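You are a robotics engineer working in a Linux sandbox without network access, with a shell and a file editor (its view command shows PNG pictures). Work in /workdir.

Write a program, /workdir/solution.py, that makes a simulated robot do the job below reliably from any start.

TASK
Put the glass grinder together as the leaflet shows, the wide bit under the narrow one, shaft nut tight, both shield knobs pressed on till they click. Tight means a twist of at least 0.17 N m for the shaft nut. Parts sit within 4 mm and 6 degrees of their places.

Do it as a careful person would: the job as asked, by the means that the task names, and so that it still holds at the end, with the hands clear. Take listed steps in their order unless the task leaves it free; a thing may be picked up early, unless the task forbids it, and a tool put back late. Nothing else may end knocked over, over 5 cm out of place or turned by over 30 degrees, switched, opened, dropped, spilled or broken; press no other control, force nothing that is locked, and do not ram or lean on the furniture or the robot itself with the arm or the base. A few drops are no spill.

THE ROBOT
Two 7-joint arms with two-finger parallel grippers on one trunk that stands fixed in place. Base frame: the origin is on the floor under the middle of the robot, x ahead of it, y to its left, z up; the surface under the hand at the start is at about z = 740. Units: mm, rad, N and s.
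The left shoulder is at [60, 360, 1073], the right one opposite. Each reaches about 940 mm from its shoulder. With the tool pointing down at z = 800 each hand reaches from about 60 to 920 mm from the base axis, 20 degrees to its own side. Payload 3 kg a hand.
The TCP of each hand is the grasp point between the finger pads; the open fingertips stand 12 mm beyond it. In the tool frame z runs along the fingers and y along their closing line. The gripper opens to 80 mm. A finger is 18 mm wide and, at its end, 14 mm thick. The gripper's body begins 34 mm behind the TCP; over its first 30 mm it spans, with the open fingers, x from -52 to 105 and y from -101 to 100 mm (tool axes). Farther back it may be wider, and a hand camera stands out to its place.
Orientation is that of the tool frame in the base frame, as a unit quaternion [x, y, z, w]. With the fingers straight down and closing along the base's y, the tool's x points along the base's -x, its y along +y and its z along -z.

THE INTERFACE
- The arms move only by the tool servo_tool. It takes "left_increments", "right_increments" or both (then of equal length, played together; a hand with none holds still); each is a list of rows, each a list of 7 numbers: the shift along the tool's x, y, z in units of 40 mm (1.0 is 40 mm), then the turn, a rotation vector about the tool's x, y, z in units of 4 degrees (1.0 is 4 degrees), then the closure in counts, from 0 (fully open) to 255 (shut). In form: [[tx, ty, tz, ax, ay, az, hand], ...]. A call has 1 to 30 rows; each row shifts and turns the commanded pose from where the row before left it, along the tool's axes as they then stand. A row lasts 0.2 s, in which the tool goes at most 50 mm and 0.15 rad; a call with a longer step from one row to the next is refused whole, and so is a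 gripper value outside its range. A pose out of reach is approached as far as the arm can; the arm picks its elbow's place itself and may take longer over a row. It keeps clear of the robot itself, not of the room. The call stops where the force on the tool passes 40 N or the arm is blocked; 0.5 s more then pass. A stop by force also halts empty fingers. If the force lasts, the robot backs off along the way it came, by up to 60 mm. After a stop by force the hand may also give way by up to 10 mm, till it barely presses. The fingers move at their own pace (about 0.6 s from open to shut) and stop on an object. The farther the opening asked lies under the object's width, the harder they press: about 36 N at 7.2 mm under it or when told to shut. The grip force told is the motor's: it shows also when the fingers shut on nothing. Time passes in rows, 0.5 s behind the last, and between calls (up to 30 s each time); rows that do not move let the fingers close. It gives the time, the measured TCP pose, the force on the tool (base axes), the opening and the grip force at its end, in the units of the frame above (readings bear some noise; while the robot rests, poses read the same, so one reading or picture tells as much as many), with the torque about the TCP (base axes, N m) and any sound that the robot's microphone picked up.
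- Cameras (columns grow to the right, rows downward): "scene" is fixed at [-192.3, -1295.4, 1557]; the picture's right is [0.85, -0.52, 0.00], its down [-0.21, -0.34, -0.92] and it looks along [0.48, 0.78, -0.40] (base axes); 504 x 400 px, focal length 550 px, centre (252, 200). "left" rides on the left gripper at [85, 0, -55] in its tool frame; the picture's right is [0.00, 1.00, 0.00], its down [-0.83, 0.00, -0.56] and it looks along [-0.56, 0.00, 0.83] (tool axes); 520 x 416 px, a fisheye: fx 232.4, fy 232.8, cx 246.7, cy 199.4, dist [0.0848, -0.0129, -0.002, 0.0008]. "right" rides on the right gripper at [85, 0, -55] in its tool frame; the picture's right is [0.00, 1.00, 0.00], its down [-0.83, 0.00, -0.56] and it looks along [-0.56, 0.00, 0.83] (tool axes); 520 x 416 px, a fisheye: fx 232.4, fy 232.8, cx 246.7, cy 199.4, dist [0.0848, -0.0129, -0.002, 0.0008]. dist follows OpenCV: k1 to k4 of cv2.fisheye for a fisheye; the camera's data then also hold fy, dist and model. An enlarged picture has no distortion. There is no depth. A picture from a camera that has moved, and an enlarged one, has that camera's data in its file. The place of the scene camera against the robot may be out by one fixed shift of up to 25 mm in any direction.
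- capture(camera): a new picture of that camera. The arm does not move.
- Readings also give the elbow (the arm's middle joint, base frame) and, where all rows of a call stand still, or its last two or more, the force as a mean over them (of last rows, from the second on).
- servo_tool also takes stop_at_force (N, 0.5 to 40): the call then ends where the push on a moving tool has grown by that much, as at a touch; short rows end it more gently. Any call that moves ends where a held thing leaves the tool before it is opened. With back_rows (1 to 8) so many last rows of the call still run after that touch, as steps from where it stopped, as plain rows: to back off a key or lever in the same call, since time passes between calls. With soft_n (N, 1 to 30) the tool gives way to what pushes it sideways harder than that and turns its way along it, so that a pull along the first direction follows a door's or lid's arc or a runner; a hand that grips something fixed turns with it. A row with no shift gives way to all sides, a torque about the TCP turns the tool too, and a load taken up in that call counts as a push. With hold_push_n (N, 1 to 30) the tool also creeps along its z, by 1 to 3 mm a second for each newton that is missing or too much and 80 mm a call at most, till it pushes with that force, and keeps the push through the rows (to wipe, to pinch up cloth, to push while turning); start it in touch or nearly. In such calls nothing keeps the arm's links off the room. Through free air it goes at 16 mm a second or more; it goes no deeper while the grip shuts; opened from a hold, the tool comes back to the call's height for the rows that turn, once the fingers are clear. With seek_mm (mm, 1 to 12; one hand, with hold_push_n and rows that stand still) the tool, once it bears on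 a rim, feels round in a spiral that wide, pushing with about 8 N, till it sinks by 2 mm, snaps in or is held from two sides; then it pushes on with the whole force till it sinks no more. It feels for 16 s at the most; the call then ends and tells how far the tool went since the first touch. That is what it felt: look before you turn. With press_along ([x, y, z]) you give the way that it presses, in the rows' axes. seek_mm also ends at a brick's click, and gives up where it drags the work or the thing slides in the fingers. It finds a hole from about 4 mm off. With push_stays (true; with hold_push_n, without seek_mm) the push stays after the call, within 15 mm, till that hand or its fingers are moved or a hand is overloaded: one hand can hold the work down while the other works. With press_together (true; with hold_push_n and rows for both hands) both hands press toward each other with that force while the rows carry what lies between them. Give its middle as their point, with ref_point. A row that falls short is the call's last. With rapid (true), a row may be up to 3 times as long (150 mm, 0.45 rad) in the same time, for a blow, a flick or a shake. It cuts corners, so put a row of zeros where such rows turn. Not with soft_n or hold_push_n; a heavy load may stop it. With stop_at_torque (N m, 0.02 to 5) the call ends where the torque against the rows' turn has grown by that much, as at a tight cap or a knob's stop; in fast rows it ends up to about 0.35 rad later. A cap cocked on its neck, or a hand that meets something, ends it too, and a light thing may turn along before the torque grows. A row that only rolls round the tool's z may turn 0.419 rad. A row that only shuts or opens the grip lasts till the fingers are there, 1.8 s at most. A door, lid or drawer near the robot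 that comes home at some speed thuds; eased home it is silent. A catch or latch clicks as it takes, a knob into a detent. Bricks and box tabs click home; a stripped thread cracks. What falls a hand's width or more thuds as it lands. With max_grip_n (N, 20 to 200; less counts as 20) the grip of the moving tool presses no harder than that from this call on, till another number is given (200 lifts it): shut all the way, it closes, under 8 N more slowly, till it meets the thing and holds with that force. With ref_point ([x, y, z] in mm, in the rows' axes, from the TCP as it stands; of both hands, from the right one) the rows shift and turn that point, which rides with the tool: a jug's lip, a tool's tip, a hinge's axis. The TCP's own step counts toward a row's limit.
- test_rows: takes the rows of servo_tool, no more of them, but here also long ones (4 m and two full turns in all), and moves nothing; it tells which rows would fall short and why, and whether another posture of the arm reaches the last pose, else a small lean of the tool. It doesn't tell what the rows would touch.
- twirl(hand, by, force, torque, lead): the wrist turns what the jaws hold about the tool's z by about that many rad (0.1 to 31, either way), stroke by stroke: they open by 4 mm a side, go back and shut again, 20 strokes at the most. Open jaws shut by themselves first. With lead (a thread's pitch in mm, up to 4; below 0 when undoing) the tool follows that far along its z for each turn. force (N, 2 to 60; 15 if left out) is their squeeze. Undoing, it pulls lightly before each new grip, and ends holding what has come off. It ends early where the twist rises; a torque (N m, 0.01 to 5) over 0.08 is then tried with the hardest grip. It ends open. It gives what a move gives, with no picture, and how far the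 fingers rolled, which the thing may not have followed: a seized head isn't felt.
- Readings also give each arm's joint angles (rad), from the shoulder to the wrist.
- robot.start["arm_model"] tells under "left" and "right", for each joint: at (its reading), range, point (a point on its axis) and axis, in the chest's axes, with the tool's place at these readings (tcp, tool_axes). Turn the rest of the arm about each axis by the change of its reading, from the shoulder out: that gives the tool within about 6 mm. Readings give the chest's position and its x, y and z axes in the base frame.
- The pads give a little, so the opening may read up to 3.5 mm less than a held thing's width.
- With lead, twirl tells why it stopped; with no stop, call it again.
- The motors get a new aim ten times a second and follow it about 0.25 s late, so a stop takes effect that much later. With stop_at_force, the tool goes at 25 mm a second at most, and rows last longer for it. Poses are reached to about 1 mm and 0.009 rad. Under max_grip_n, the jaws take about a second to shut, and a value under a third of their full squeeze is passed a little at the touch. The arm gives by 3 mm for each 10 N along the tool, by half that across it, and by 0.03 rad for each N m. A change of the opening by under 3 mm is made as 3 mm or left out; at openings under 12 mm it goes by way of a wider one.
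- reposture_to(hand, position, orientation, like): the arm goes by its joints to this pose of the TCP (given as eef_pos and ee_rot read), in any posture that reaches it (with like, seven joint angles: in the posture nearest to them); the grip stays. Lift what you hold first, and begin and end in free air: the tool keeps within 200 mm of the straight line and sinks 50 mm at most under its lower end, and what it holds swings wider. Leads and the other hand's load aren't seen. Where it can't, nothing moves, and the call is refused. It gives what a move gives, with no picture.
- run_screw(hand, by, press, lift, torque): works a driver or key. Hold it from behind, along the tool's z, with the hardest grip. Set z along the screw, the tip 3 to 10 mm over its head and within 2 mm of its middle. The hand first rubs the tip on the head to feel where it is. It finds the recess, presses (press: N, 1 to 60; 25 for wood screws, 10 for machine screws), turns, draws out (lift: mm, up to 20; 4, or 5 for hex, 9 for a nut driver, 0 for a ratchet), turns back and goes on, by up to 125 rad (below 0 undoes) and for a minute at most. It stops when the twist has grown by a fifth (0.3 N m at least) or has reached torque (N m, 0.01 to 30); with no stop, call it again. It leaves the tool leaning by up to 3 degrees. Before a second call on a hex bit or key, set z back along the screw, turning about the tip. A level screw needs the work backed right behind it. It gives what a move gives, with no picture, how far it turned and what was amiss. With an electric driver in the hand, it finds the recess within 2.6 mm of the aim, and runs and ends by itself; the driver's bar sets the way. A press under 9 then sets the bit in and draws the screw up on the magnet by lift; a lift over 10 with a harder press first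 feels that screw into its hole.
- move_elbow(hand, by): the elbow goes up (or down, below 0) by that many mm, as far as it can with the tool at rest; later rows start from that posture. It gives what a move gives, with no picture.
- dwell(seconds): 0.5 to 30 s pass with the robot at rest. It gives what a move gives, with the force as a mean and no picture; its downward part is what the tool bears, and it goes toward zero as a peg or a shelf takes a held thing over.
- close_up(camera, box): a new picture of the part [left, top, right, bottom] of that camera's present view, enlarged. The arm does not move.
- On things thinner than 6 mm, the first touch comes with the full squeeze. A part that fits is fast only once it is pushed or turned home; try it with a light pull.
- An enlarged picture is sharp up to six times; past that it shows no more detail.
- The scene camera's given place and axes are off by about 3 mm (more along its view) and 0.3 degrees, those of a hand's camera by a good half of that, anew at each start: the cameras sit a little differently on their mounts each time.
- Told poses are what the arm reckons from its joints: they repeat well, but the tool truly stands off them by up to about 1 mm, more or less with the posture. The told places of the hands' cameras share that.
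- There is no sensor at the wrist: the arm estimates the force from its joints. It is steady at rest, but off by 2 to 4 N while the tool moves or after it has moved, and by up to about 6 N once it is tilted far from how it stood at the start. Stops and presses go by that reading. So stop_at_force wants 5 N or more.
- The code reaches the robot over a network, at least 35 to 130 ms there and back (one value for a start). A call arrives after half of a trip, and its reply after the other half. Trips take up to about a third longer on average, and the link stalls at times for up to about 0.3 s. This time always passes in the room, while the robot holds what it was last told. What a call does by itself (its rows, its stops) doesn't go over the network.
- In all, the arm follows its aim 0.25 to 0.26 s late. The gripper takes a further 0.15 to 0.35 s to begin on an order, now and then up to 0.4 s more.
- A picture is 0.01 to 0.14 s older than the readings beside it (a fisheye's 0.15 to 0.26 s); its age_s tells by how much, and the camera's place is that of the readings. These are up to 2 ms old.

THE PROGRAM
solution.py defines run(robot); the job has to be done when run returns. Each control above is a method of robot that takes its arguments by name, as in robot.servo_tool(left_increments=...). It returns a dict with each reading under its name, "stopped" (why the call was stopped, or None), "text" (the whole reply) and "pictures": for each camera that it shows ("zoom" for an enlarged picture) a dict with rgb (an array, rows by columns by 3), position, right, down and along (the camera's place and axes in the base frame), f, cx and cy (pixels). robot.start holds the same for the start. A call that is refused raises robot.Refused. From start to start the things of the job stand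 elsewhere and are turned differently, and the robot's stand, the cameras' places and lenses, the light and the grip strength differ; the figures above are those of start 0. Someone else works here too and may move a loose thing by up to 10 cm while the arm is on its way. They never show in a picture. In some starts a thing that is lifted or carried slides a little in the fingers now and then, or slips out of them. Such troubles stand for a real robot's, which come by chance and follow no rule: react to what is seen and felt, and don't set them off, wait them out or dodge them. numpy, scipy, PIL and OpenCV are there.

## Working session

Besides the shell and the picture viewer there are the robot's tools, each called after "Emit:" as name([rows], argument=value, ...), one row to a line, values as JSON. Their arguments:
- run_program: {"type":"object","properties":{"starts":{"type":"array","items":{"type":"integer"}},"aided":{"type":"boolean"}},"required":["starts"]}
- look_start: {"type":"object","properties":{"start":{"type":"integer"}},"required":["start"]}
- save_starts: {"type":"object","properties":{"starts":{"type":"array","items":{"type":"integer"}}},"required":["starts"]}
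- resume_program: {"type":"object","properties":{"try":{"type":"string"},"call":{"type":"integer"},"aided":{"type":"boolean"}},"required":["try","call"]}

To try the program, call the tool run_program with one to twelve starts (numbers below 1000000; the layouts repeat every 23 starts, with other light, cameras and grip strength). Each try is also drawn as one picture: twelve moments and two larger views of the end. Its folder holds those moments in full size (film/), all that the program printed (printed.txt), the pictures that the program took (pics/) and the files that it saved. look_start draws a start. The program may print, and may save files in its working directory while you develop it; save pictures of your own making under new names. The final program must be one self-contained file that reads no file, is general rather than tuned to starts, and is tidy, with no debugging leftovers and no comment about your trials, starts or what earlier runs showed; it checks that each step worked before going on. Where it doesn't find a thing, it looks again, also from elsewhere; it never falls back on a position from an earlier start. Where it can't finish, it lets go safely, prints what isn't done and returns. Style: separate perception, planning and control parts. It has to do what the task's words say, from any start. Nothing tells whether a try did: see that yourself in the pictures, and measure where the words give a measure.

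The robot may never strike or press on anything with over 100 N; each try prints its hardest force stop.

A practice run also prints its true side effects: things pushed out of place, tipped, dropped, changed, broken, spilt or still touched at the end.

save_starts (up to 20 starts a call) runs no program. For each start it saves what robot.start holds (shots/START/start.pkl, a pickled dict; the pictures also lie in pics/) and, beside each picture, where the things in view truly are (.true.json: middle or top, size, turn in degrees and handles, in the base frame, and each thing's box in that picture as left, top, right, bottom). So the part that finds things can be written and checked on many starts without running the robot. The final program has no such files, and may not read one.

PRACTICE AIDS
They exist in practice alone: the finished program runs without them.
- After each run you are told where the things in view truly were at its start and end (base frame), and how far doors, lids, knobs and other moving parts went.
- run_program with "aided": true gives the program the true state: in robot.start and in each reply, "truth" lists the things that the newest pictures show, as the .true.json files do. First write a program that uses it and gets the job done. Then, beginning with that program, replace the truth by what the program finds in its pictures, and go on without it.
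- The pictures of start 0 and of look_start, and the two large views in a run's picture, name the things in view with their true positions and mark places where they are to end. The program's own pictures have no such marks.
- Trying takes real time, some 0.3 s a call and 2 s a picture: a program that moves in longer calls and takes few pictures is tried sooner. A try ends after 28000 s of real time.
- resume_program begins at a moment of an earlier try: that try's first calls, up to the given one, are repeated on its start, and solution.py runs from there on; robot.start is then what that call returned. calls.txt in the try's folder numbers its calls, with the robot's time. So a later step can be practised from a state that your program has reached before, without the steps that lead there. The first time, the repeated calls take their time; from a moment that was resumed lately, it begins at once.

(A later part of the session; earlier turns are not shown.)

View /workdir/runs/050_start114/film.png

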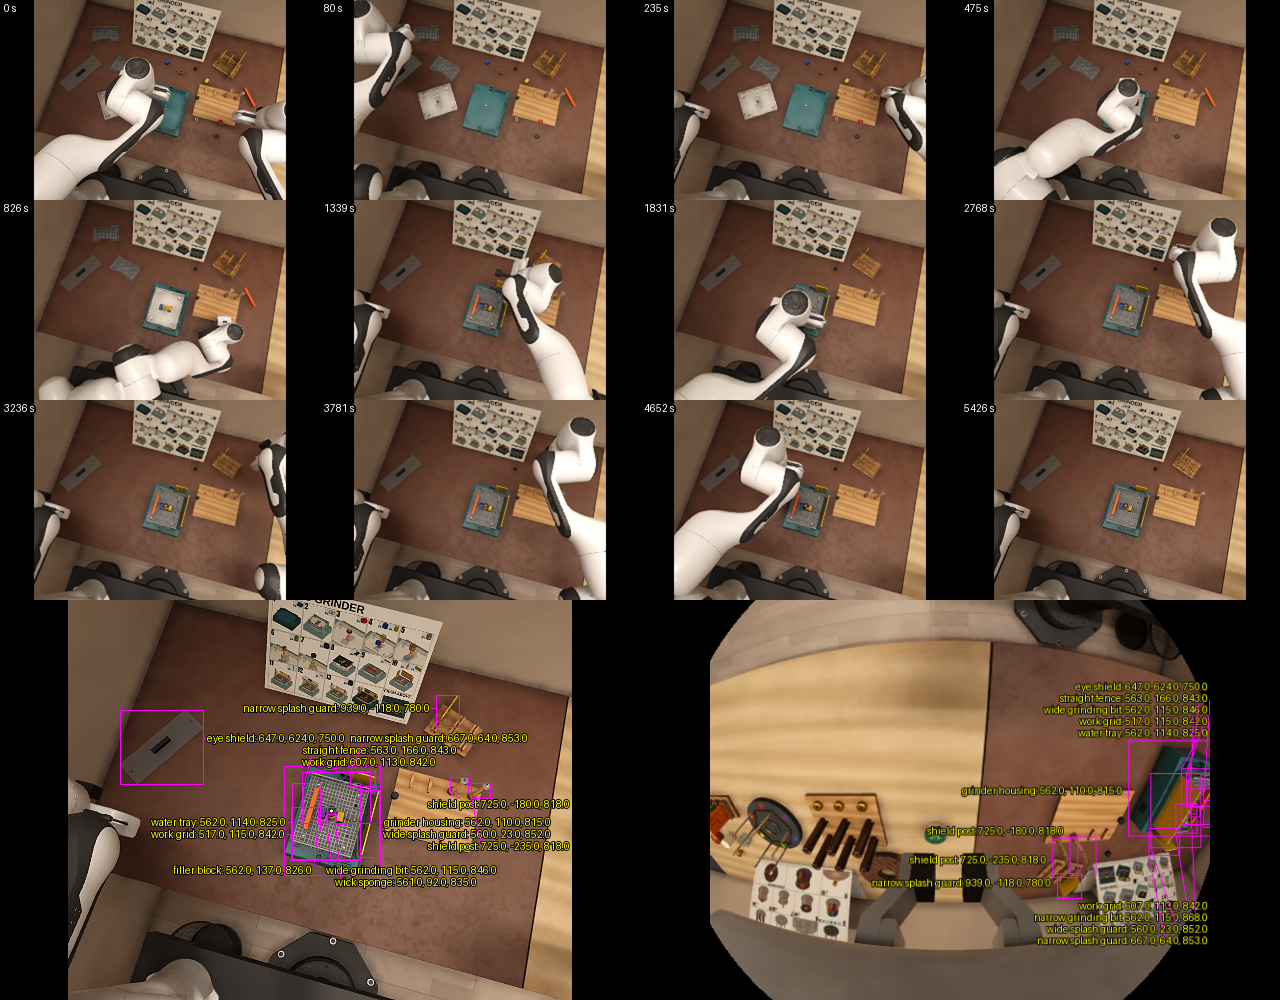

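```bash
cd /workdir; cat src/scout.py; cat src/survey.py
```

```text
from control import *

# ======================================================================
# CONTROL: getting about, and looking for things
# ======================================================================

OVERVIEW_HEIGHT = 1085.0
OVERVIEW_BOX = [115, 5, 379, 269]
# Places and yaws from which the hands see the whole table between them, in the order of a tour.
OVERVIEWS = {"right": [(465, -330, 0), (465, -100, 0), (625, 20, 0), (625, -210, 0), (765, -330, 0), (750, -100, 0),
                       (750, -100, 180), (765, -330, 180), (600, -400, 90)],
             "left": [(465, 380, 0), (465, 130, 0), (625, 250, 0), (640, 520, 50), (720, 520, 10), (765, 380, 0),
                      (750, 130, 0), (750, 130, -180), (765, 380, -180)]}
LOOSE_KINDS = [TRAY, GRID, GRID, SHIELD, FENCE, SEAL, FILLER, SPONGE, WIDE_BIT, NARROW_BIT, NUT, KNOB, KNOB]


class Scout:
    """Moves the hands among the things, and keeps track of where these are.

    lost tells where each missing kind was last, ghosts where one may yet stand; the things in kept cannot go missing.
    """

    def __init__(self, robot):
        self.link = Link(robot)
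        self.arms = [Arm(self.link, "left", 1, self.forget), Arm(self.link, "right", -1, self.forget)]
        self.scene, self.lost, self.ghosts, self.kept = Scene(), {}, {}, []

    def other(self, arm):
        return self.arms[arm is self.arms[0]]

    def obstacles(self, *left_out):
        held = [arm.load for arm in self.arms]
        return self.scene.fixtures + self.scene.bodies(*left_out, *held) + list(self.ghosts.values())

    def travel(self, arm, target, *left_out):
        other = self.other(arm)
        bodies = self.obstacles(*left_out) + arm_bodies(other, other.pose, other.joints, other.opening)
        space = Space(bodies + ([other.load.body] if other.load else []))
        if arm.kinematics.solve([target])[1][0] < 0:
            raise Mishap(f"the {arm.name} arm does not reach there")
        path = find_path(arm, target, space)
        if path is None:
            arm.swing(find_swing(arm, space))
            path = find_path(arm, target, space)
        if path is None:
            raise Mishap(f"the {arm.name} arm finds no way")
        over, down = path
        arm.follow(over)
        if sum(map(len, over)) > 3:
            arm.unwind()
        arm.follow([down])

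    def park(self, arm):
        if gap(arm.pose, parking_pose(arm))[0] > 20:
            self.travel(arm, parking_pose(arm))

    def go(self, arm, target, *left_out):
        """Takes a hand to a pose, with the other one out of the way."""
        self.park(self.other(arm))
        self.travel(arm, target, *left_out)

    def overview(self, near=None, within=np.inf, swing=0):
        """Wide pictures of the table, or of its part around a point."""
        views = []
        for arm in self.arms[::-1]:
            for x, y, yaw in OVERVIEWS[arm.name]:
                if near is None or length(near[:2] - (x, y) - 40 * turn(Z, yaw)[:2, 0]) < within:
                    with contextlib.suppress(Mishap):
                        self.go(arm, tool_pose((x, y, OVERVIEW_HEIGHT), yaw - swing * arm.side))
                        views.append(arm.picture(OVERVIEW_BOX))
        return views

    def look_at(self, centre, radius, count, *left_out, earlier=()):
        """Close pictures of a ball from so many other sides than the earlier eyes, taken by empty hands."""
        views, eyes, stands = [], list(earlier), 0
        arms = [arm for arm in self.arms if not arm.load]
        while stands < count and len(eyes) < len(earlier) + count + 2:
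            arm, tool = find_viewpoint(arms, centre, radius, Space(self.obstacles()), self.scene.bodies(*left_out), eyes)
            if arm is None:
                break
            eyes.append(carry(tool, arm.camera.mount[:3, 3]))
            with contextlib.suppress(Mishap):
                self.go(arm, tool)
                views += arm.views(centre + ring(8) * radius)
                stands += 1
        if not views:
            raise Mishap("no hand can get a look there")
        return views

    def examine(self, kind, centre, within):
        """Looks closely for a thing within some distance of a point; returns it, and how well the pictures agree."""
        radius = 1.15 * kind.shape.radius + within
        views = self.look_at(centre, radius, 2)
        pose, score = find_resting(self.scene, kind, centre, within, views)
        if UNLIKELY < score and (score < SURE or within > 30):
            centre, eyes = carry(pose, kind.shape.centre), [view.eye for view in views]
            views += self.look_at(centre, 1.15 * kind.shape.radius + 10, 1 + (within > 30), earlier=eyes)
            pose, score = find_resting(self.scene, kind, centre, 10, views[-3:])
        return Thing(kind, rolled_right(kind, pose, views, self.scene.bodies())), score

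    def find(self, kind, views, floors):
        """A thing that wide pictures hint at and close ones bear out, or None."""
        rise = min(np.ptp(kind.shape.bounds, axis=0)) * (0.2 if kind.bears else 0.5)
        best, best_score = None, LIKELY
        for pose, _ in itertools.islice(find_candidates(self.scene, kind, views, rise, floors, self.lost.get(kind)), 4):
            with contextlib.suppress(Mishap):
                thing, score = self.examine(kind, carry(pose, kind.shape.centre), 10)
                if score > best_score:
                    best, best_score = thing, score
            if best_score > SURE:
                break
        return best

    def find_fixture(self, kind, views, rise):
        """The pose of one of the large things that the others stand around or in."""
        pose, score = next(find_candidates(self.scene, kind, views, rise), (None, 0.0))
        if score < 0.2:
            raise Mishap(f"the {kind.name} is not to be seen")
        return pose

    def find_holder(self, holder, colour, rise, views):
        """Adds a holder to the scene, and what stands in it; returns them all."""
        pose = levelled(self.find_fixture(loaded(holder, colour), views, rise), TABLE)
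        return [self.scene.add(holder, pose)] + [self.scene.add(kind, pose @ shift(*at)) for kind, at in LOADS[holder]]

    def measure_housing(self, members):
        """Fits the housing to close pictures, along with the parts that ride on it; it may have been pushed aside."""
        housing, *riders = members
        for _ in range(3):
            views, blockers = self.look_at(housing.centre, 150, 3, *members), self.scene.bodies(housing)
            pose, _ = max((find_level(HOUSING, housing.pose @ way, 12, 9, views, blockers)
                           for way in ([SAME] if riders else [SAME, ROUND_ABOUT])), key=lambda found: found[1])
            if refit_group(self.scene, members, views, pose, LEVEL) > DOUBTFUL:
                return
            pose, _ = find_level(HOUSING, housing.pose, 110, 45, views, self.scene.bodies(*members))
            refit_group(self.scene, members, views, pose, LEVEL)
        raise Mishap("the housing is not to be made out")

    def measure_loads(self, members):
        """Fits a holder to close pictures, and then each of the things that stand in it."""
        holder, *loads = members
        views = self.look_at(holder.centre + 30 * Z, 0.8 * holder.kind.shape.radius + 25, 3, *members)
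        pose, _ = find_level(loaded(holder.kind, "wood"), holder.pose, 8, 4.5, views, self.scene.bodies(*members))
        refit_group(self.scene, members, views, pose, LEVEL)
        for thing in loads:
            offsets = patch(8, 1.2, thing.pose[:3, 0]) if thing.kind.wobble > 1 else patch(1.2, 1.2, X, Y)
            thing.pose, _ = find_near(thing.kind, thing.pose, views, self.scene.bodies(thing), offsets)

    def forget(self, thing, may_stand=False):
        """Takes a thing that no hand holds off the scene; if it may yet stand where it was, the hands keep clear of there."""
        if thing in self.scene.things and thing not in self.kept + [arm.load for arm in self.arms]:
            self.scene.things.remove(thing)
            self.lost[thing.kind] = thing.centre
            if may_stand:
                self.ghosts[thing.kind] = thing.body

    def recall(self, thing):
        """Puts a thing that was missing back on the scene."""
        self.scene.things.append(thing)
        self.lost.pop(thing.kind, None)
        self.ghosts.pop(thing.kind, None)
        return thing

    def sightings(self, kind):
        """Looks for a missing thing where it was last, around there, all over the table, and then from other sides."""
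        near = self.lost.get(kind)
        if near is not None:
            near[2] = min(near[2], self.scene.floors(near[None])[0] + kind.shape.radius)
            for within in (22, 110):
                with contextlib.suppress(Mishap):
                    thing, score = self.examine(kind, near, within)
                    yield thing if score > SURE - 0.1 else None
        for within, swing in ((230, 0), (np.inf, 0), (np.inf, 70))[near is None:]:
            views = self.overview(near, within, swing)
            yield views and self.find(kind, views, [thing for thing in self.scene.things if thing.kind.bears])

    def look_for(self, kind):
        thing = next(filter(None, self.sightings(kind)), None)
        if thing is None:
            raise Mishap(f"the {kind.name} is nowhere to be seen")
        for other in [other for other in self.scene.things if other.kind.can_be_set_down]:
            if clearance(*thing.body, *other.body, 1.0) < -2.5:
                self.forget(other)
        return self.recall(thing)

    def find_again(self, thing):
        """Measures anew a thing that has been let go."""
        self.forget(thing, may_stand=True)
        return self.look_for(thing.kind)

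    def survey(self):
        """Finds the cameras' true places on the hands, the table's bounds and the whole kit."""
        for arm in self.arms:
            arm.calibrate()
        scene = self.scene = Scene()
        views = self.overview()
        for arm in self.arms:
            arm.camera.balance([view for view in views if view.camera is arm.camera])
        find_walls(scene, views)
        pose, score = find_leaflet(scene, views)
        if score > 0.2:
            scene.fixtures.append(leaflet_stand(scene.add(LEAFLET, pose)))
        housing = scene.add(HOUSING, self.find_fixture(HOUSING, views, DECK))
        board, rack = (self.find_holder(*holder, views) for holder in ((BOARD, "wood", 14), (RACK, "yellow", 50)))
        self.measure_housing([housing])
        self.measure_loads(board)
        self.measure_loads(rack)
        for kind in LOOSE_KINDS:
            scene.things += filter(None, [self.find(kind, views, board[:1] if kind.shape.radius < 60 else ())])
        return True
from vision import *

# ======================================================================
# PERCEPTION: what stands where on the table
# ======================================================================

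SURE, LIKELY, DOUBTFUL, UNLIKELY = 0.6, 0.42, 0.3, 0.25
MAP_CORNER, MAP_CELL, MAP_SIZE = np.array([200.0, -700.0]), 2.0, (520, 880)


def map_cells(x, y):
    """Where in the height map some places are."""
    row, column = (np.floor((values - low) / MAP_CELL).astype(np.int32) for values, low in zip((x, y), MAP_CORNER))
    return row * MAP_SIZE[1] + column


@functools.lru_cache(60)
def relief(shape, *numbers):
    """The window of the height map that a body covers, and its heights there; the numbers are its pose."""
    pose = np.reshape(numbers, (4, 4))
    middle, half = shape.extent(pose)[:, :2]
    window = tuple(map(slice, *(np.clip((middle + side * half - MAP_CORNER) // MAP_CELL + (side > 0), 0, MAP_SIZE).astype(int)
                                for side in SIDES)))
    cells = (np.moveaxis(np.mgrid[window], 0, -1) + 0.5) * MAP_CELL + MAP_CORNER
    return window, np.array([shape.tops(pose, np.pad(row, ((0, 0), (0, 1)))) for row in cells], np.float32).reshape(cells.shape[:2])


def height_map(bodies):
    heights = np.zeros(MAP_SIZE, np.float32)
    for shape, pose in bodies:
        window, tops = relief(shape, *pose.ravel())
        heights[window] = np.maximum(heights[window], tops)
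    return heights


class Scene:
    """The things found so far, the fixed obstacles, and the part of the table top that things may stand on."""

    def __init__(self):
        self.things, self.fixtures = [], []
        self.low, self.high = np.array([240.0, -560.0]), np.array([1200.0, 1000.0])

    def add(self, kind, pose):
        self.things.append(Thing(kind, pose))
        return self.things[-1]

    def of_kind(self, kind):
        return [thing for thing in self.things if thing.kind is kind]

    def bodies(self, *left_out):
        return [thing.body for thing in self.things if thing not in left_out]

    def floors(self, points, *left_out):
        """The height of the top on which something would lie at each point."""
        heights = np.full(len(points), TABLE)
        for thing in self.things:
            if thing.kind.bears and thing not in left_out:
                low, high = thing.kind.shape.boxes[0]
                x, y = (points[:, :2] - thing.pose[:2, 3]).dot(thing.pose[:2, :2]).T
                over = (x > low[0]) & (x < high[0]) & (y > low[1]) & (y < high[1])
                heights[over] = np.maximum(heights[over], carry(thing.pose, (0, 0, high[2]))[2])
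        return heights

    def cells(self, step):
        ticks = [np.arange(low, high, step) for low, high in zip(self.low, self.high)]
        return np.stack([*np.meshgrid(*ticks, indexing="ij"), np.full([len(t) for t in ticks], TABLE)], -1)

    def pieces(self, floors):
        """The corners of the convex pieces of all things, but for the bases of some that serve as floors."""
        return [carry(thing.pose, thing.kind.shape.pieces[thing in floors:]) for thing in self.things]


def best_of(findings):
    """Of some poses, each with its agreement, the one that agrees best."""
    return max(findings, key=lambda found: found[1])


def votes(points, colour, views, pieces):
    """For each of a sheet of points: the share of the pictures with a free sight of it that show the colour there."""
    coloured, seen = np.zeros((2, *points.shape[:2]), np.float32)
    points = points.astype(np.float32)
    for view in views:
        free = view.uncovered(pieces)
        x, y, depth = cv2.split(cv2.transform(points, inverse(view.pose)[:3]))
        zoom = np.float32(view.focal) / np.maximum(depth, 1)
        columns, rows = x * zoom + np.float32(view.middle[0]), y * zoom + np.float32(view.middle[1])
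        coloured += cv2.remap(view.mask(colour) * free, columns, rows, cv2.INTER_LINEAR)
        seen += cv2.remap(free, columns, rows, cv2.INTER_LINEAR)
    return coloured / (seen + 0.5)


def find_walls(scene, views):
    """Bounds the table by where its colour ends, and stands walls at its far and left edges."""
    cells = scene.cells(8.0)
< truncated lines 305-353 >
...adius * 0.7
    views = sorted((view for view in views if view.shows(view.project(spot))), key=lambda view: -view.scale(spot))[:8]
    merits = [view.unhidden(probes, view.in_the_way(blockers, spot, radius)).mean() ** 2 * view.scale(spot) for view in views]
    return [views[k] for k in np.argsort(merits)[::-1][:count] if merits[k] > 0.2 * max(merits)]


@functools.lru_cache(None)
def lying_turns(kind, step):
    """The ways in which a thing can rest on a level top, each at yaws so close that its rim moves by about two steps."""
    count = 4 * math.ceil(2 * math.pi * kind.shape.radius / (2 * step) / 4)
    yaws = [turn(Z, 360 * k / count) for k in range(count)]
    return [(lie, yaws[:next((k for k in range(1, count) if kind.gap(yaws[k] @ lie, lie)[1] < 1.0), count)]) for lie in kind.lies]


def find_lying(scene, kind, spot, within, views, tilt=0.4):
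    """The pose in which a thing best rests flat near a spot, and how well the pictures agree with it."""
    step = round(max(1.2 + kind.shape.radius / 35, within / 8), 1)
    floors = [TABLE]
    if kind.shape.radius < 80:
        floors = np.unique(scene.floors(spot + patch(within, within / 2, X, Y)).round())
    poses = [kind.resting(yaw @ lie, *spot[:2], floor) for lie, yaws in lying_turns(kind, step) for yaw in yaws for floor in floors]
    tilt = max(tilt, kind.wobble)
    return search(kind, poses, patch(within, step, X, Y), views, scene.bodies(), step, belief((15, 15, 1.2), (tilt, tilt, 20)), 3)


def soles(shape, lie, step):
    """A few points of a lying body's underside, from its middle; they are drawn in, so that it may graze its neighbours."""
    points = carry(lie, shape.skin - shape.centre)
    points[:, :2] -= np.clip(points[:, :2], -step, step)
    points = points[np.argsort(points[:, 2])]
    return points[np.unique(np.round(points[:, :2] / (2 * step)), axis=0, return_index=True)[1]]


def resting_poses(scene, kind, spot, within, step):
    """The turns in which a thing can rest on what stands near a spot, flat or aslant; each with the offsets at which it does."""
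    heights, offsets = np.maximum(height_map(scene.fixtures + scene.bodies()), TABLE), patch(within, step, X, Y)
    cells = map_cells(*(spot + offsets).T[:2])[:, None, None] - map_cells(*spot[:2])
    for lie, yaws in lying_turns(kind, step):
        points = soles(kind.shape, lie, step)
        swings = np.minimum(np.degrees(2 * step / (abs(points[:, :2]).max(0) + step)), 22.0)
        angles = np.array([pair for pair in itertools.product(*(swing * np.arange(-8, 9) for swing in swings)) if length(pair) < 46])
        tilts = np.array([turn(Y, pitch) @ turn(X, roll) for pitch, roll in angles])
        for yaw in yaws:
            x, y, z = np.moveaxis((yaw @ tilts)[:, :3, :3] @ points.T, 1, 0).astype(np.float32)
            rises = (heights.take(cells + map_cells(x + spot[0], y + spot[1]), mode="clip") - z).max(2)
            lowest = (rises + 0.05 * abs(angles).sum(1)).argmin(1)
            for k in np.unique(lowest):
                yield (shift(*spot) @ yaw @ tilts[k] @ lie @ shift(*-kind.shape.centre),
                       offsets[lowest == k] + np.outer(rises[lowest == k, k] - spot[2], Z))


def find_fallen(scene, kind, spot, within, views):
    """Like find_lying, for a thing that may lie on others or lean on them."""
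    step = round(1.6 + kind.shape.radius / 35 + within / 150, 1)
    spot = np.array([*spot[:2], scene.floors(spot[None])[0] + 10])
    found = list(resting_poses(scene, kind, spot, within, step))
    highest = max(150, min(own[:, 2].min() for _, own in found))
    poses, offsets = zip(*((pose, own[own[:, 2] <= highest]) for pose, own in found if own[:, 2].min() <= highest))
    return search(kind, poses, list(offsets), views, scene.bodies(), step, FREE, 8)


def find_tumbled(scene, kind, guess, views):
    """Like find_fallen, close to a first guess, whatever the thing may lean on."""
    step = round(2 + kind.shape.radius / 25, 1)
    swing = min(20.0, math.degrees(2 * step / kind.shape.radius))
    longest = np.argmax(np.ptp(kind.shape.bounds, axis=0))
    lies = sorted((yaw @ lie for lie, yaws in lying_turns(kind, 1.3 * step) for yaw in yaws),
                  key=lambda lie: -abs(lie[:3, longest] @ guess[:3, longest]))
    tilts = [SAME] + [turn(axis, swing * k) for k in (1, 2) for axis in ring(5 * k)]
    centre = carry(guess, kind.shape.centre)
    poses = [shift(*centre) @ tilt @ lie @ shift(*-kind.shape.centre) for lie in lies[:16] for tilt in tilts]
    return search(kind, poses, patch(4 * step, step, X, Y, Z), views, scene.bodies(), step, FREE, 6)


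def sunk(scene, kind, pose):
    """How deep a thing would be in the table or in another thing; less in light ones, which may have been pushed aside."""
    depths = [TABLE - carry(pose, kind.shape.corners)[:, 2].min()]
    for other in scene.things:
        depth = -clearance(kind.shape, pose, *other.body, 1.0)
        if length(carry(pose, kind.shape.centre) - other.centre) < 10 and kind.colour == other.kind.colour:
            depth = math.inf
        elif other.kind.can_be_set_down or other.kind is BOARD and kind is POST and pose[2, 2] > 0.99:
            depth = min(depth, 2.5)
        depths.append(depth - 2.5 * (other.kind in LOADS))
    return max(depths)


def plausible(scene, kind, pose, views):
    """A pose with its agreement, which is less if the thing would be sunk into something, or colourless and half hidden."""
    score = agreement(kind, pose, views, scene.bodies(), 0.35 if kind.coloured else 0.8)
    return pose, score * ramp(-sunk(scene, kind, pose), -3.5, 3.0)


def find_alike(scene, kind, guess, views):
    """The best of the poses near a guess in which a thing fills about the same room, and how well the pictures agree."""
    size, step, turns = np.ptp(kind.shape.bounds, axis=0), 1.2 + kind.shape.radius / 80, []
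    for rotation in Rotation.create_group("O").as_matrix():
        pose = guess @ kind.about_centre(frame(rotation, 0))
        if abs(abs(rotation) @ size - size).max() < 13 and all(kind.gap(pose, other)[1] > 1 for other in turns):
            turns.append(pose)
    swing = min(12.0, math.degrees(2 * step / kind.shape.radius))
    tilts = [kind.about_centre(turn(axis, swing)) for axis in (0 * X, X, Y, Z, -X, -Y, -Z)]
    found = (search(kind, [pose @ tilt for tilt in tilts], patch(5 * step, step, X, Y, Z), views, scene.bodies(), step, FREE, 2)
             for pose in turns)
    return best_of(plausible(scene, kind, pose, views) for pose, _ in found)


def pegs_shown(pose, view, blockers):
    """How much greyer or less orange a picture is where a pose has the fence's steel pegs than beside them."""
    pegs = np.array([(40 * a, 0, z) for a in SIDES for z in (1.5, 3, 4.5, 6)])
    probes = pegs[:, None, None] + np.add.outer((0, -10, 10), np.linspace(-2, 2, 9))[..., None] * X
    steel = sample(view.mask("grey") - view.mask("orange"), view.project(carry(pose, probes))).max(2)
    free = view.unhidden(carry(pose, pegs), [*blockers, view.hand, (bar_shape(), pose)])
    return (steel[:, 0] - steel[:, 1:].mean(1))[free].sum() / max(free.sum(), 4)


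def rolled_right(kind, pose, views, blockers):
    """A thing's pose as it is; but the fence's is rolled about its bar if pictures show the pegs on another side."""
    if kind is not FENCE:
        return pose
    rolls = [pose @ shift(0, 0, 16) @ turn(X, roll) @ shift(0, 0, -16) for roll in (0, 180, 90, 270)]
    fits = [refit(kind, roll, views, blockers, belief((2, 2, 2), (5, 5, 5))) for roll in rolls]
    shown = [max(pegs_shown(roll, view, blockers) for view in views) * (score > 0.6 * fits[0][1]) for roll, score in fits]
    return fits[np.argmax(shown)][0] if max(shown) > max(shown[0], 0) + 0.45 else pose


def find_resting(scene, kind, spot, within, views):
    """The pose in which a thing rests near a spot, flat if that fits as well; and how well the pictures agree."""
    flat = plausible(scene, kind, find_lying(scene, kind, spot, within, views)[0], views)
    if flat[1] > SURE:
        return flat
    found = [flat, plausible(scene, kind, find_fallen(scene, kind, spot, within + 0.25 * kind.shape.radius, views)[0], views)]
    for guess, _ in found[::-1]:
        if best_of(found)[1] < SURE + 0.1:
            found.append(plausible(scene, kind, find_tumbled(scene, kind, guess, views)[0], views))
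    best = best_of([*found, find_alike(scene, kind, best_of(found)[0], views)])
    return best if best[1] > flat[1] + 0.05 else flat


def refit(kind, pose, views, blockers, trust):
    """A pose fitted anew from close by, and how well the pictures agree with it."""
    pose = fit(kind.shape, pose, views, blockers, trust, (2.5, 2.0, 1.5, 1.0, 0.8, 0.7))
    return pose, agreement(kind, pose, views, blockers)


def leaning(kind, pose):
    """A standing thing at each lean that its slot allows, the least first."""
    return [pose @ turn(X, lean) for lean in sorted(range(-int(kind.wobble), int(kind.wobble) + 1), key=abs)]


def find_near(kind, pose, views, blockers, offsets):
    """The pose of a standing thing, or else a much better one at one of some offsets; and how well the pictures agree."""
    trust = belief((2, 2, 0.7), (kind.wobble, 0.4, 3) if kind.wobble > 1 else (0.4, 0.4, 3),
                   pose[:3, :3] if kind.wobble > 1 else np.eye(3), pose[:3, 3] - carry(pose, kind.shape.centre))
    kept = refit(kind, pose, views, blockers, trust)
    other = search(kind, leaning(kind, pose), offsets, views, blockers, 1.2, trust, 3)
    return other if other[1] > kept[1] + 0.05 else kept


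def find_level(kind, guess, reach, swing, views, blockers):
    """The pose of a thing that stands on the table within some mm and degrees of a guess, and how well the pictures agree."""
    step = max(1.5, reach / 22)
    guesses = [levelled(guess, TABLE) @ turn(Z, yaw) for yaw in sorted(np.arange(-swing, swing + 1, step / 1.5 + 0.5), key=abs)]
    return search(kind, guesses, patch(reach, step, X, Y), views, blockers, step, LEVEL, 3)


def fit_group(scene, members, views, start, trust):
    """The pose of a thing, fitted to pictures along with those of its riders that sit firmly."""
    base, *riders = firm = [thing for thing in members if thing.kind.wobble < 1]
    return fit(base.kind.shape, start, views, scene.bodies(*firm), trust, (3, 2.5, 2, 1.5, 1, 0.8, 0.7),
               [(thing.kind.shape, inverse(base.pose) @ thing.pose) for thing in riders])


def refit_group(scene, members, views, start, trust):
    """Moves a thing and its riders to where pictures show them; tells how well these agree."""
    change = fit_group(scene, members, views, start, trust) @ inverse(members[0].pose)
    for thing in members:
        thing.pose = change @ thing.pose
    return max(agreement(thing.kind, thing.pose, views, scene.bodies(thing), 0.15)
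               for thing in members if thing.kind.bears)


def align(scene, members, views):
    """Shifts pictures till they show a thing and its riders where these are thought to be, as the arms err by a little."""
    home = members[0].pose
    for view in views:
        seen = fit_group(scene, members, [view], home, belief((0.5, 0.5, 0.5), (0.005, 0.005, 0.005)))
        view.tool = moved(view.tool, (home - seen)[:3, 3])
    return views


def find_held(kind, hold, tool, squash, views, blockers):
    """The pose of a part between the pads, where it may have slid or swung; squash is the share left of its width.

    Pictures from the other hand tell nothing finer across the pads, and edge-on ones nothing along them.
    """
    kind = replace(kind, shape=kind.shape.squashed(hold[1, :3], squash)) if kind.is_soft else kind
    axes, pivot = tool[:3, :3], -tool[:3, :3] @ carry(hold, kind.shape.centre)
    is_own = gap(views[0].tool, tool)[0] < 10
    is_edge_on = is_own and kind.is_slim and abs(hold[1, 0]) < 0.5
    if is_edge_on or sum(Tracing(kind.shape, tool @ hold, view, blockers).share for view in views) < 0.25:
        return refit(kind, tool @ hold, views, blockers, belief((0.02, 0.4, 0.02), (1.0, 0.01, 1.0), axes, pivot))[0]
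    across, tilt = (0.4, 1.0) if is_own else (0.02, 0.01)
    kept = refit(kind, tool @ hold, views, blockers, belief((1.0, across, 0.6), (tilt, 1.5, tilt), axes, pivot))
    swing = min(8.0, math.degrees(3 / kind.shape.radius))
    guesses = [tool @ turn(Y, swing * k) @ hold for k in sorted(range(-6, 7), key=abs)]
    slid = search(kind, guesses, patch(10, 1.2, axes[:, 0], axes[:, 2]), views, blockers, 1.2,
                  belief((5, across, 5), (1.5 * tilt, 10, 1.5 * tilt), axes, pivot), 3)
    return (slid if slid[1] > kept[1] + 0.08 else kept)[0]


def find_seated(step, seat, views, blockers):
    """The pose of a part in its seat, on the way into it or cocked at its entry, and how well the pictures agree."""
    kind, in_slot = step.kind, step.kind.wobble > 1
    trust = belief((2 if in_slot else 1, 0.5, 0.5), (kind.wobble, 0.4, 0.4), seat[:3, :3], -seat[:3, :3] @ kind.shape.centre)
    along, heights = patch(10 * in_slot, 1.2, seat[:3, 0]), np.arange(3, step.entry + 2, 1.0)[:, None, None] * Z
    home = search(kind, leaning(kind, seat), along, views, blockers, 1.2, trust, 3)
    trust = belief((1, 1, 0.7), (max(kind.wobble, 2), 2, 1), seat[:3, :3])
    proud = search(kind, leaning(kind, seat), (heights + along).reshape(-1, 3), views, blockers, 1.2, trust, 3)
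    best = proud if proud[1] > home[1] + 0.08 else home
    if best[1] > SURE or not (kind.is_round and kind.can_be_set_down):
        return best
    entering = moved(seat, Z * (step.entry - 3))
    slants = [entering @ kind.about_centre(turn(axis, tilt)) for tilt in (15, 30, 45) for axis in ring(10)]
    cocked = search(kind, slants, patch(7, 1.2, X, Y, Z), views, blockers, 1.2, FREE, 4)
    return cocked if cocked[1] > best[1] + 0.1 else best


def find_candidates(scene, kind, views, rise, floors=(), near=None):
    """Poses in which wide pictures may show a thing, with their agreement; the likeliest first.

    A thing without a colour of its own is looked for tile by tile, outward from a point.
    """
    doubtful, tiles = [], scene.cells(120.0).reshape(-1, 3) + (40, 40, rise)
    spots = (likely_spots(scene, kind, views, rise, floors)[:8 if kind.shape.radius < 30 else 6] if kind.coloured
             else sorted(tiles, key=lambda tile: length(tile - (tiles.mean(0) if near is None else near)))[:3 * len(views)])
    for spot in spots:
        close = best_views(views, spot, kind.shape.radius, scene.bodies(), 3)
        if close:
            found = (find_lying(scene, kind, spot, 6 + 0.4 * kind.shape.radius, close, 2.0) if kind.coloured
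                     else find_alike(scene, kind, find_fallen(scene, kind, spot, 85, close)[0], close))
            depth = sunk(scene, kind, found[0])
            if found[1] > LIKELY and depth < 7:
                yield found
            elif depth < 7 + 0.1 * kind.shape.radius:
                doubtful.append(found)
    yield from sorted(doubtful, key=lambda found: -found[1])
```

```bash
cd /workdir/dev; cat d2.py | head -40; cat res.sh; cat e10.py; cat e5.py; awk '$2>1330 && $2<1560' ../runs/050_start114/calls.txt | awk '{printf "%s:%s:%s ", $1,$2,substr($4,1,3)}' | fold -w 200; ls ../runs/050_start114/pics | sed -n '1,6p'
```

```text
from data import *
from scout import *
import parts
KN={k.name:k for k in vars(parts).values() if isinstance(k,Kind)}
_c={}
def cam(run,h):
    if (run,h) not in _c:
        st=pickle.load(open('/workdir/shots/0/start.pkl','rb'));_c[run,h]=Camera(st['pictures'][h])
    return _c[run,h]
def load(run,n,shared=True):
    d=pickle.load(open(f'/workdir/runs/{run}/v{n:03d}.pkl','rb'));p=dict(d['pic']);p['rgb']=cv2.imdecode(p['rgb'],1)
    c=cam(run,d['hand']);c.mount=d['mount'].copy();c.gain=d['gain']
    v=View(p,d['pos'],d['opening'],c);v.n=n;v.d=d;v.side=d['hand']
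    v.things=[Thing(KN[k],T) for k,T in d['things']];v.truth=d['truth']
    v.held=[(KN[k],T) for h,k,T in d['hold'] if h==d['hand']]
    return v
def scene_of(v):
    sc=Scene();sc.things=list(v.things);return sc
def show(run,ns,cols=3,size=520,marks=True):
    ims=[]
    for n in ns:
        v=load(run,n)
        held=[k for k,T in v.held]
        b=[t.body for t in v.things]+[(k.shape,v.tool@T) for k,T in v.held]
        im=overlay(v,[],1)
        if marks:
            im=cv2.resize((255*(v.rgb[:,:,::-1]/255.)**.75).astype(np.uint8),None,fx=1,fy=1)
            for i,(shape,pose) in enumerate(b):
                if carry(inverse(v.pose),carry(pose,shape.centre))[2]<20: continue
                P,o,w,c,sh=v.outline(shape,pose,[v.hand]+b[:i]+b[i+1:],500)
                for (a,bb) in (v.project(P)+0.5): cv2.circle(im,(int(a),int(bb)),0,(0,255,0),-1)
            im=np.ascontiguousarray(im[::-1,::-1])
        cv2.putText(im,str(n),(4,18),0,0.6,(255,255,255),2);ims.append(im)
    montage(ims,cols,size)
if __name__=='__main__':
    show(sys.argv[1],[int(a) for a in sys.argv[4:]],int(sys.argv[2]),abs(int(sys.argv[3])),int(sys.argv[3])>0)
#!/bin/sh
# usage: res.sh run stateprefix  -> builds solution.py that resumes there, prints call number
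cd /workdir/dev
f=$(basename $(ls ../runs/$1/state$2_*.pkl | head -1))
sed "s|^RESUME=None|RESUME=('/workdir/runs/$1','$f')|" ${3:-e5.py} > /tmp/e_res.py
./mk.sh log.py /tmp/e_res.py; echo $f
RESUME=None
STEPS=None
DROPS=[11]
RANDOM_DROPS=0
RNG=np.random.default_rng(int(time.time()*1000)%100000)
_follow=Arm.follow
def follow(self,legs):
    if self.load and DEV.get('drop') and sys._getframe(1).f_code.co_name=='travel':
        DEV['drop']=False;poses=sum(legs,[]);d=RNG.uniform(30,170)
        k=next((k for k,p in enumerate(poses) if length((p-self.pose)[:2,3])>d),len(poses)-1)
        _follow(self,[poses[:k+1]]);log('INJECTED DROP',self.load.kind.name,self.load.centre)
        w=self.opening;self.set_opening(min(80,w+14));self.link.call('dwell',seconds=1.0);self.set_opening(0);self.check_grip()
    _follow(self,legs)
Arm.follow=follow
def run(robot):
    try:
        w=resumed(robot,*RESUME) if RESUME else Job(robot)
        if not RESUME: w.persist('survey',w.survey)
        if STEPS is None and (not RESUME or w.at=='CC'): w.persist('clear',w.clear_the_way)
        drops=DROPS+list(RNG.choice([k for k in range(18) if k not in DROPS+[10]],RANDOM_DROPS,replace=False));log('drops',drops)
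        for k,step in enumerate(w.steps):
            if STEPS is not None and k not in STEPS: continue
            DEV['drop']=k in drops and not w.is_done(step);DEV['mish']=0;DEV['most']=7
            try: ok=w.do(step)
            except BaseException:
                log(traceback.format_exc()[-900:]);ok=False
                if time.time()-DEV['t0']>DEV.get('cap',5000): break
            DEV['mish']=0
            if not ok:
                log('FAILED',step.name);print('FAILED',k,step.name);dump_job(w,'failed%02d_%d.pkl'%(k,DEV['calls']));w.lost.clear();w.slid=[]
                if w.held(): w.persist('leave',w.leave);w.lost.clear()
        DEV['t0']+=200
        w.persist('leave',w.leave)
        log('not done:',[s.name for s in w.steps if not w.is_done(s)]);dump_job(w,'end.pkl')
    except BaseException: log(traceback.format_exc());print('EXC',traceback.format_exc()[-300:])
    log('END cpu %.0f real %.0f mem %d'%(time.process_time(),time.time()-DEV['t0'],resource.getrusage(0).ru_maxrss/1000))
RESUME=None
def run(robot):
    try:
        w=resumed(robot,*RESUME) if RESUME else Job(robot)
        if not RESUME: w.persist('survey',w.survey)
        if not RESUME or w.at=='CC': w.persist('clear',w.clear_the_way)
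        for step in w.steps:
            if not w.do(step) and step not in w.placed:
                log('FAILED',step.name);dump_job(w,'failed%02d_%d.pkl'%(w.steps.index(step),DEV['calls']));break
        w.persist('leave',w.leave)
        log('not done:',[s.name for s in w.steps if not w.is_done(s)]);dump_job(w,'end.pkl')
    except BaseException: log(traceback.format_exc());print('EXC',traceback.format_exc()[-300:])
    log('END cpu %.0f real %.0f mem %d'%(time.process_time(),time.time()-DEV['t0'],resource.getrusage(0).ru_maxrss/1000))
773:1333.9:ser 774:1339.3:ser 775:1340.8:rep 776:1342.2:ser 777:1343.3:dwe 778:1343.4:clo 779:1343.6:clo 780:1346.8:ser 781:1347.9:dwe 782:1348.0:clo 783:1351.2:ser 784:1352.5:ser 785:1354.3:ser 786:1
355.3:dwe 787:1355.4:clo 788:1356.8:ser 789:1357.9:dwe 790:1358.7:ser 791:1359.7:dwe 792:1360.5:ser 793:1361.6:dwe 794:1362.4:ser 795:1363.4:ser 796:1365.6:ser 797:1366.8:ser 798:1368.7:ser 799:1369.8
:dwe 800:1369.9:clo 801:1374.6:ser 802:1375.7:dwe 803:1375.7:clo 804:1383.3:ser 805:1384.9:ser 806:1385.7:ser 807:1386.7:dwe 808:1386.8:clo 809:1388.3:ser 810:1390.2:ser 811:1391.4:ser 812:1392.5:dwe 
813:1393.3:ser 814:1394.4:dwe 815:1395.6:ser 816:1397.2:ser 817:1398.6:ser 818:1399.7:dwe 819:1400.9:ser 820:1403.1:ser 821:1408.7:ser 822:1409.8:dwe 823:1409.9:clo 824:1413.4:ser 825:1414.5:dwe 826:1
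414.5:clo 827:1422.2:ser 828:1423.9:rep 829:1428.0:ser 830:1429.1:dwe 831:1429.2:clo 832:1435.3:ser 833:1436.4:dwe 834:1436.5:clo 835:1440.9:ser 836:1442.3:rep 837:1446.0:ser 838:1447.1:dwe 839:1447.2
:clo 840:1454.2:ser 841:1455.3:dwe 842:1455.3:clo 843:1458.8:ser 844:1460.1:rep 845:1461.2:dwe 846:1461.3:clo 847:1468.2:ser 848:1469.3:dwe 849:1469.3:clo 850:1475.6:ser 851:1476.7:dwe 852:1476.7:clo 
853:1482.5:ser 854:1483.6:dwe 855:1483.7:clo 856:1487.1:ser 857:1488.6:rep 858:1489.7:dwe 859:1489.8:clo 860:1496.6:ser 861:1498.0:rep 862:1502.2:ser 863:1503.5:rep 864:1504.5:dwe 865:1504.6:clo 866:1
512.2:ser 867:1514.5:ser 868:1515.8:rep 869:1516.9:dwe 870:1517.0:clo 871:1519.2:ser 872:1520.5:rep 873:1521.6:dwe 874:1521.7:clo 875:1523.7:ser 876:1524.8:dwe 877:1524.8:clo 878:1527.3:ser 879:1528.4
:dwe 880:1528.5:clo 881:1530.5:ser 882:1531.6:dwe 883:1531.7:clo 884:1533.9:ser 885:1535.0:dwe 886:1535.0:clo 887:1541.3:ser 888:1542.7:rep 889:1543.8:dwe 890:1543.8:clo 891:1546.0:ser 892:1547.1:dwe 
893:1547.2:clo 894:1550.8:ser 895:1551.9:dwe 896:1552.0:clo 897:1555.6:ser 898:1557.6:ser 899:1558.7:dwe 900:1558.8:clo 000_left.json
000_left.png
000_right.json
000_right.png
000_scene.json
000_scene.png
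```

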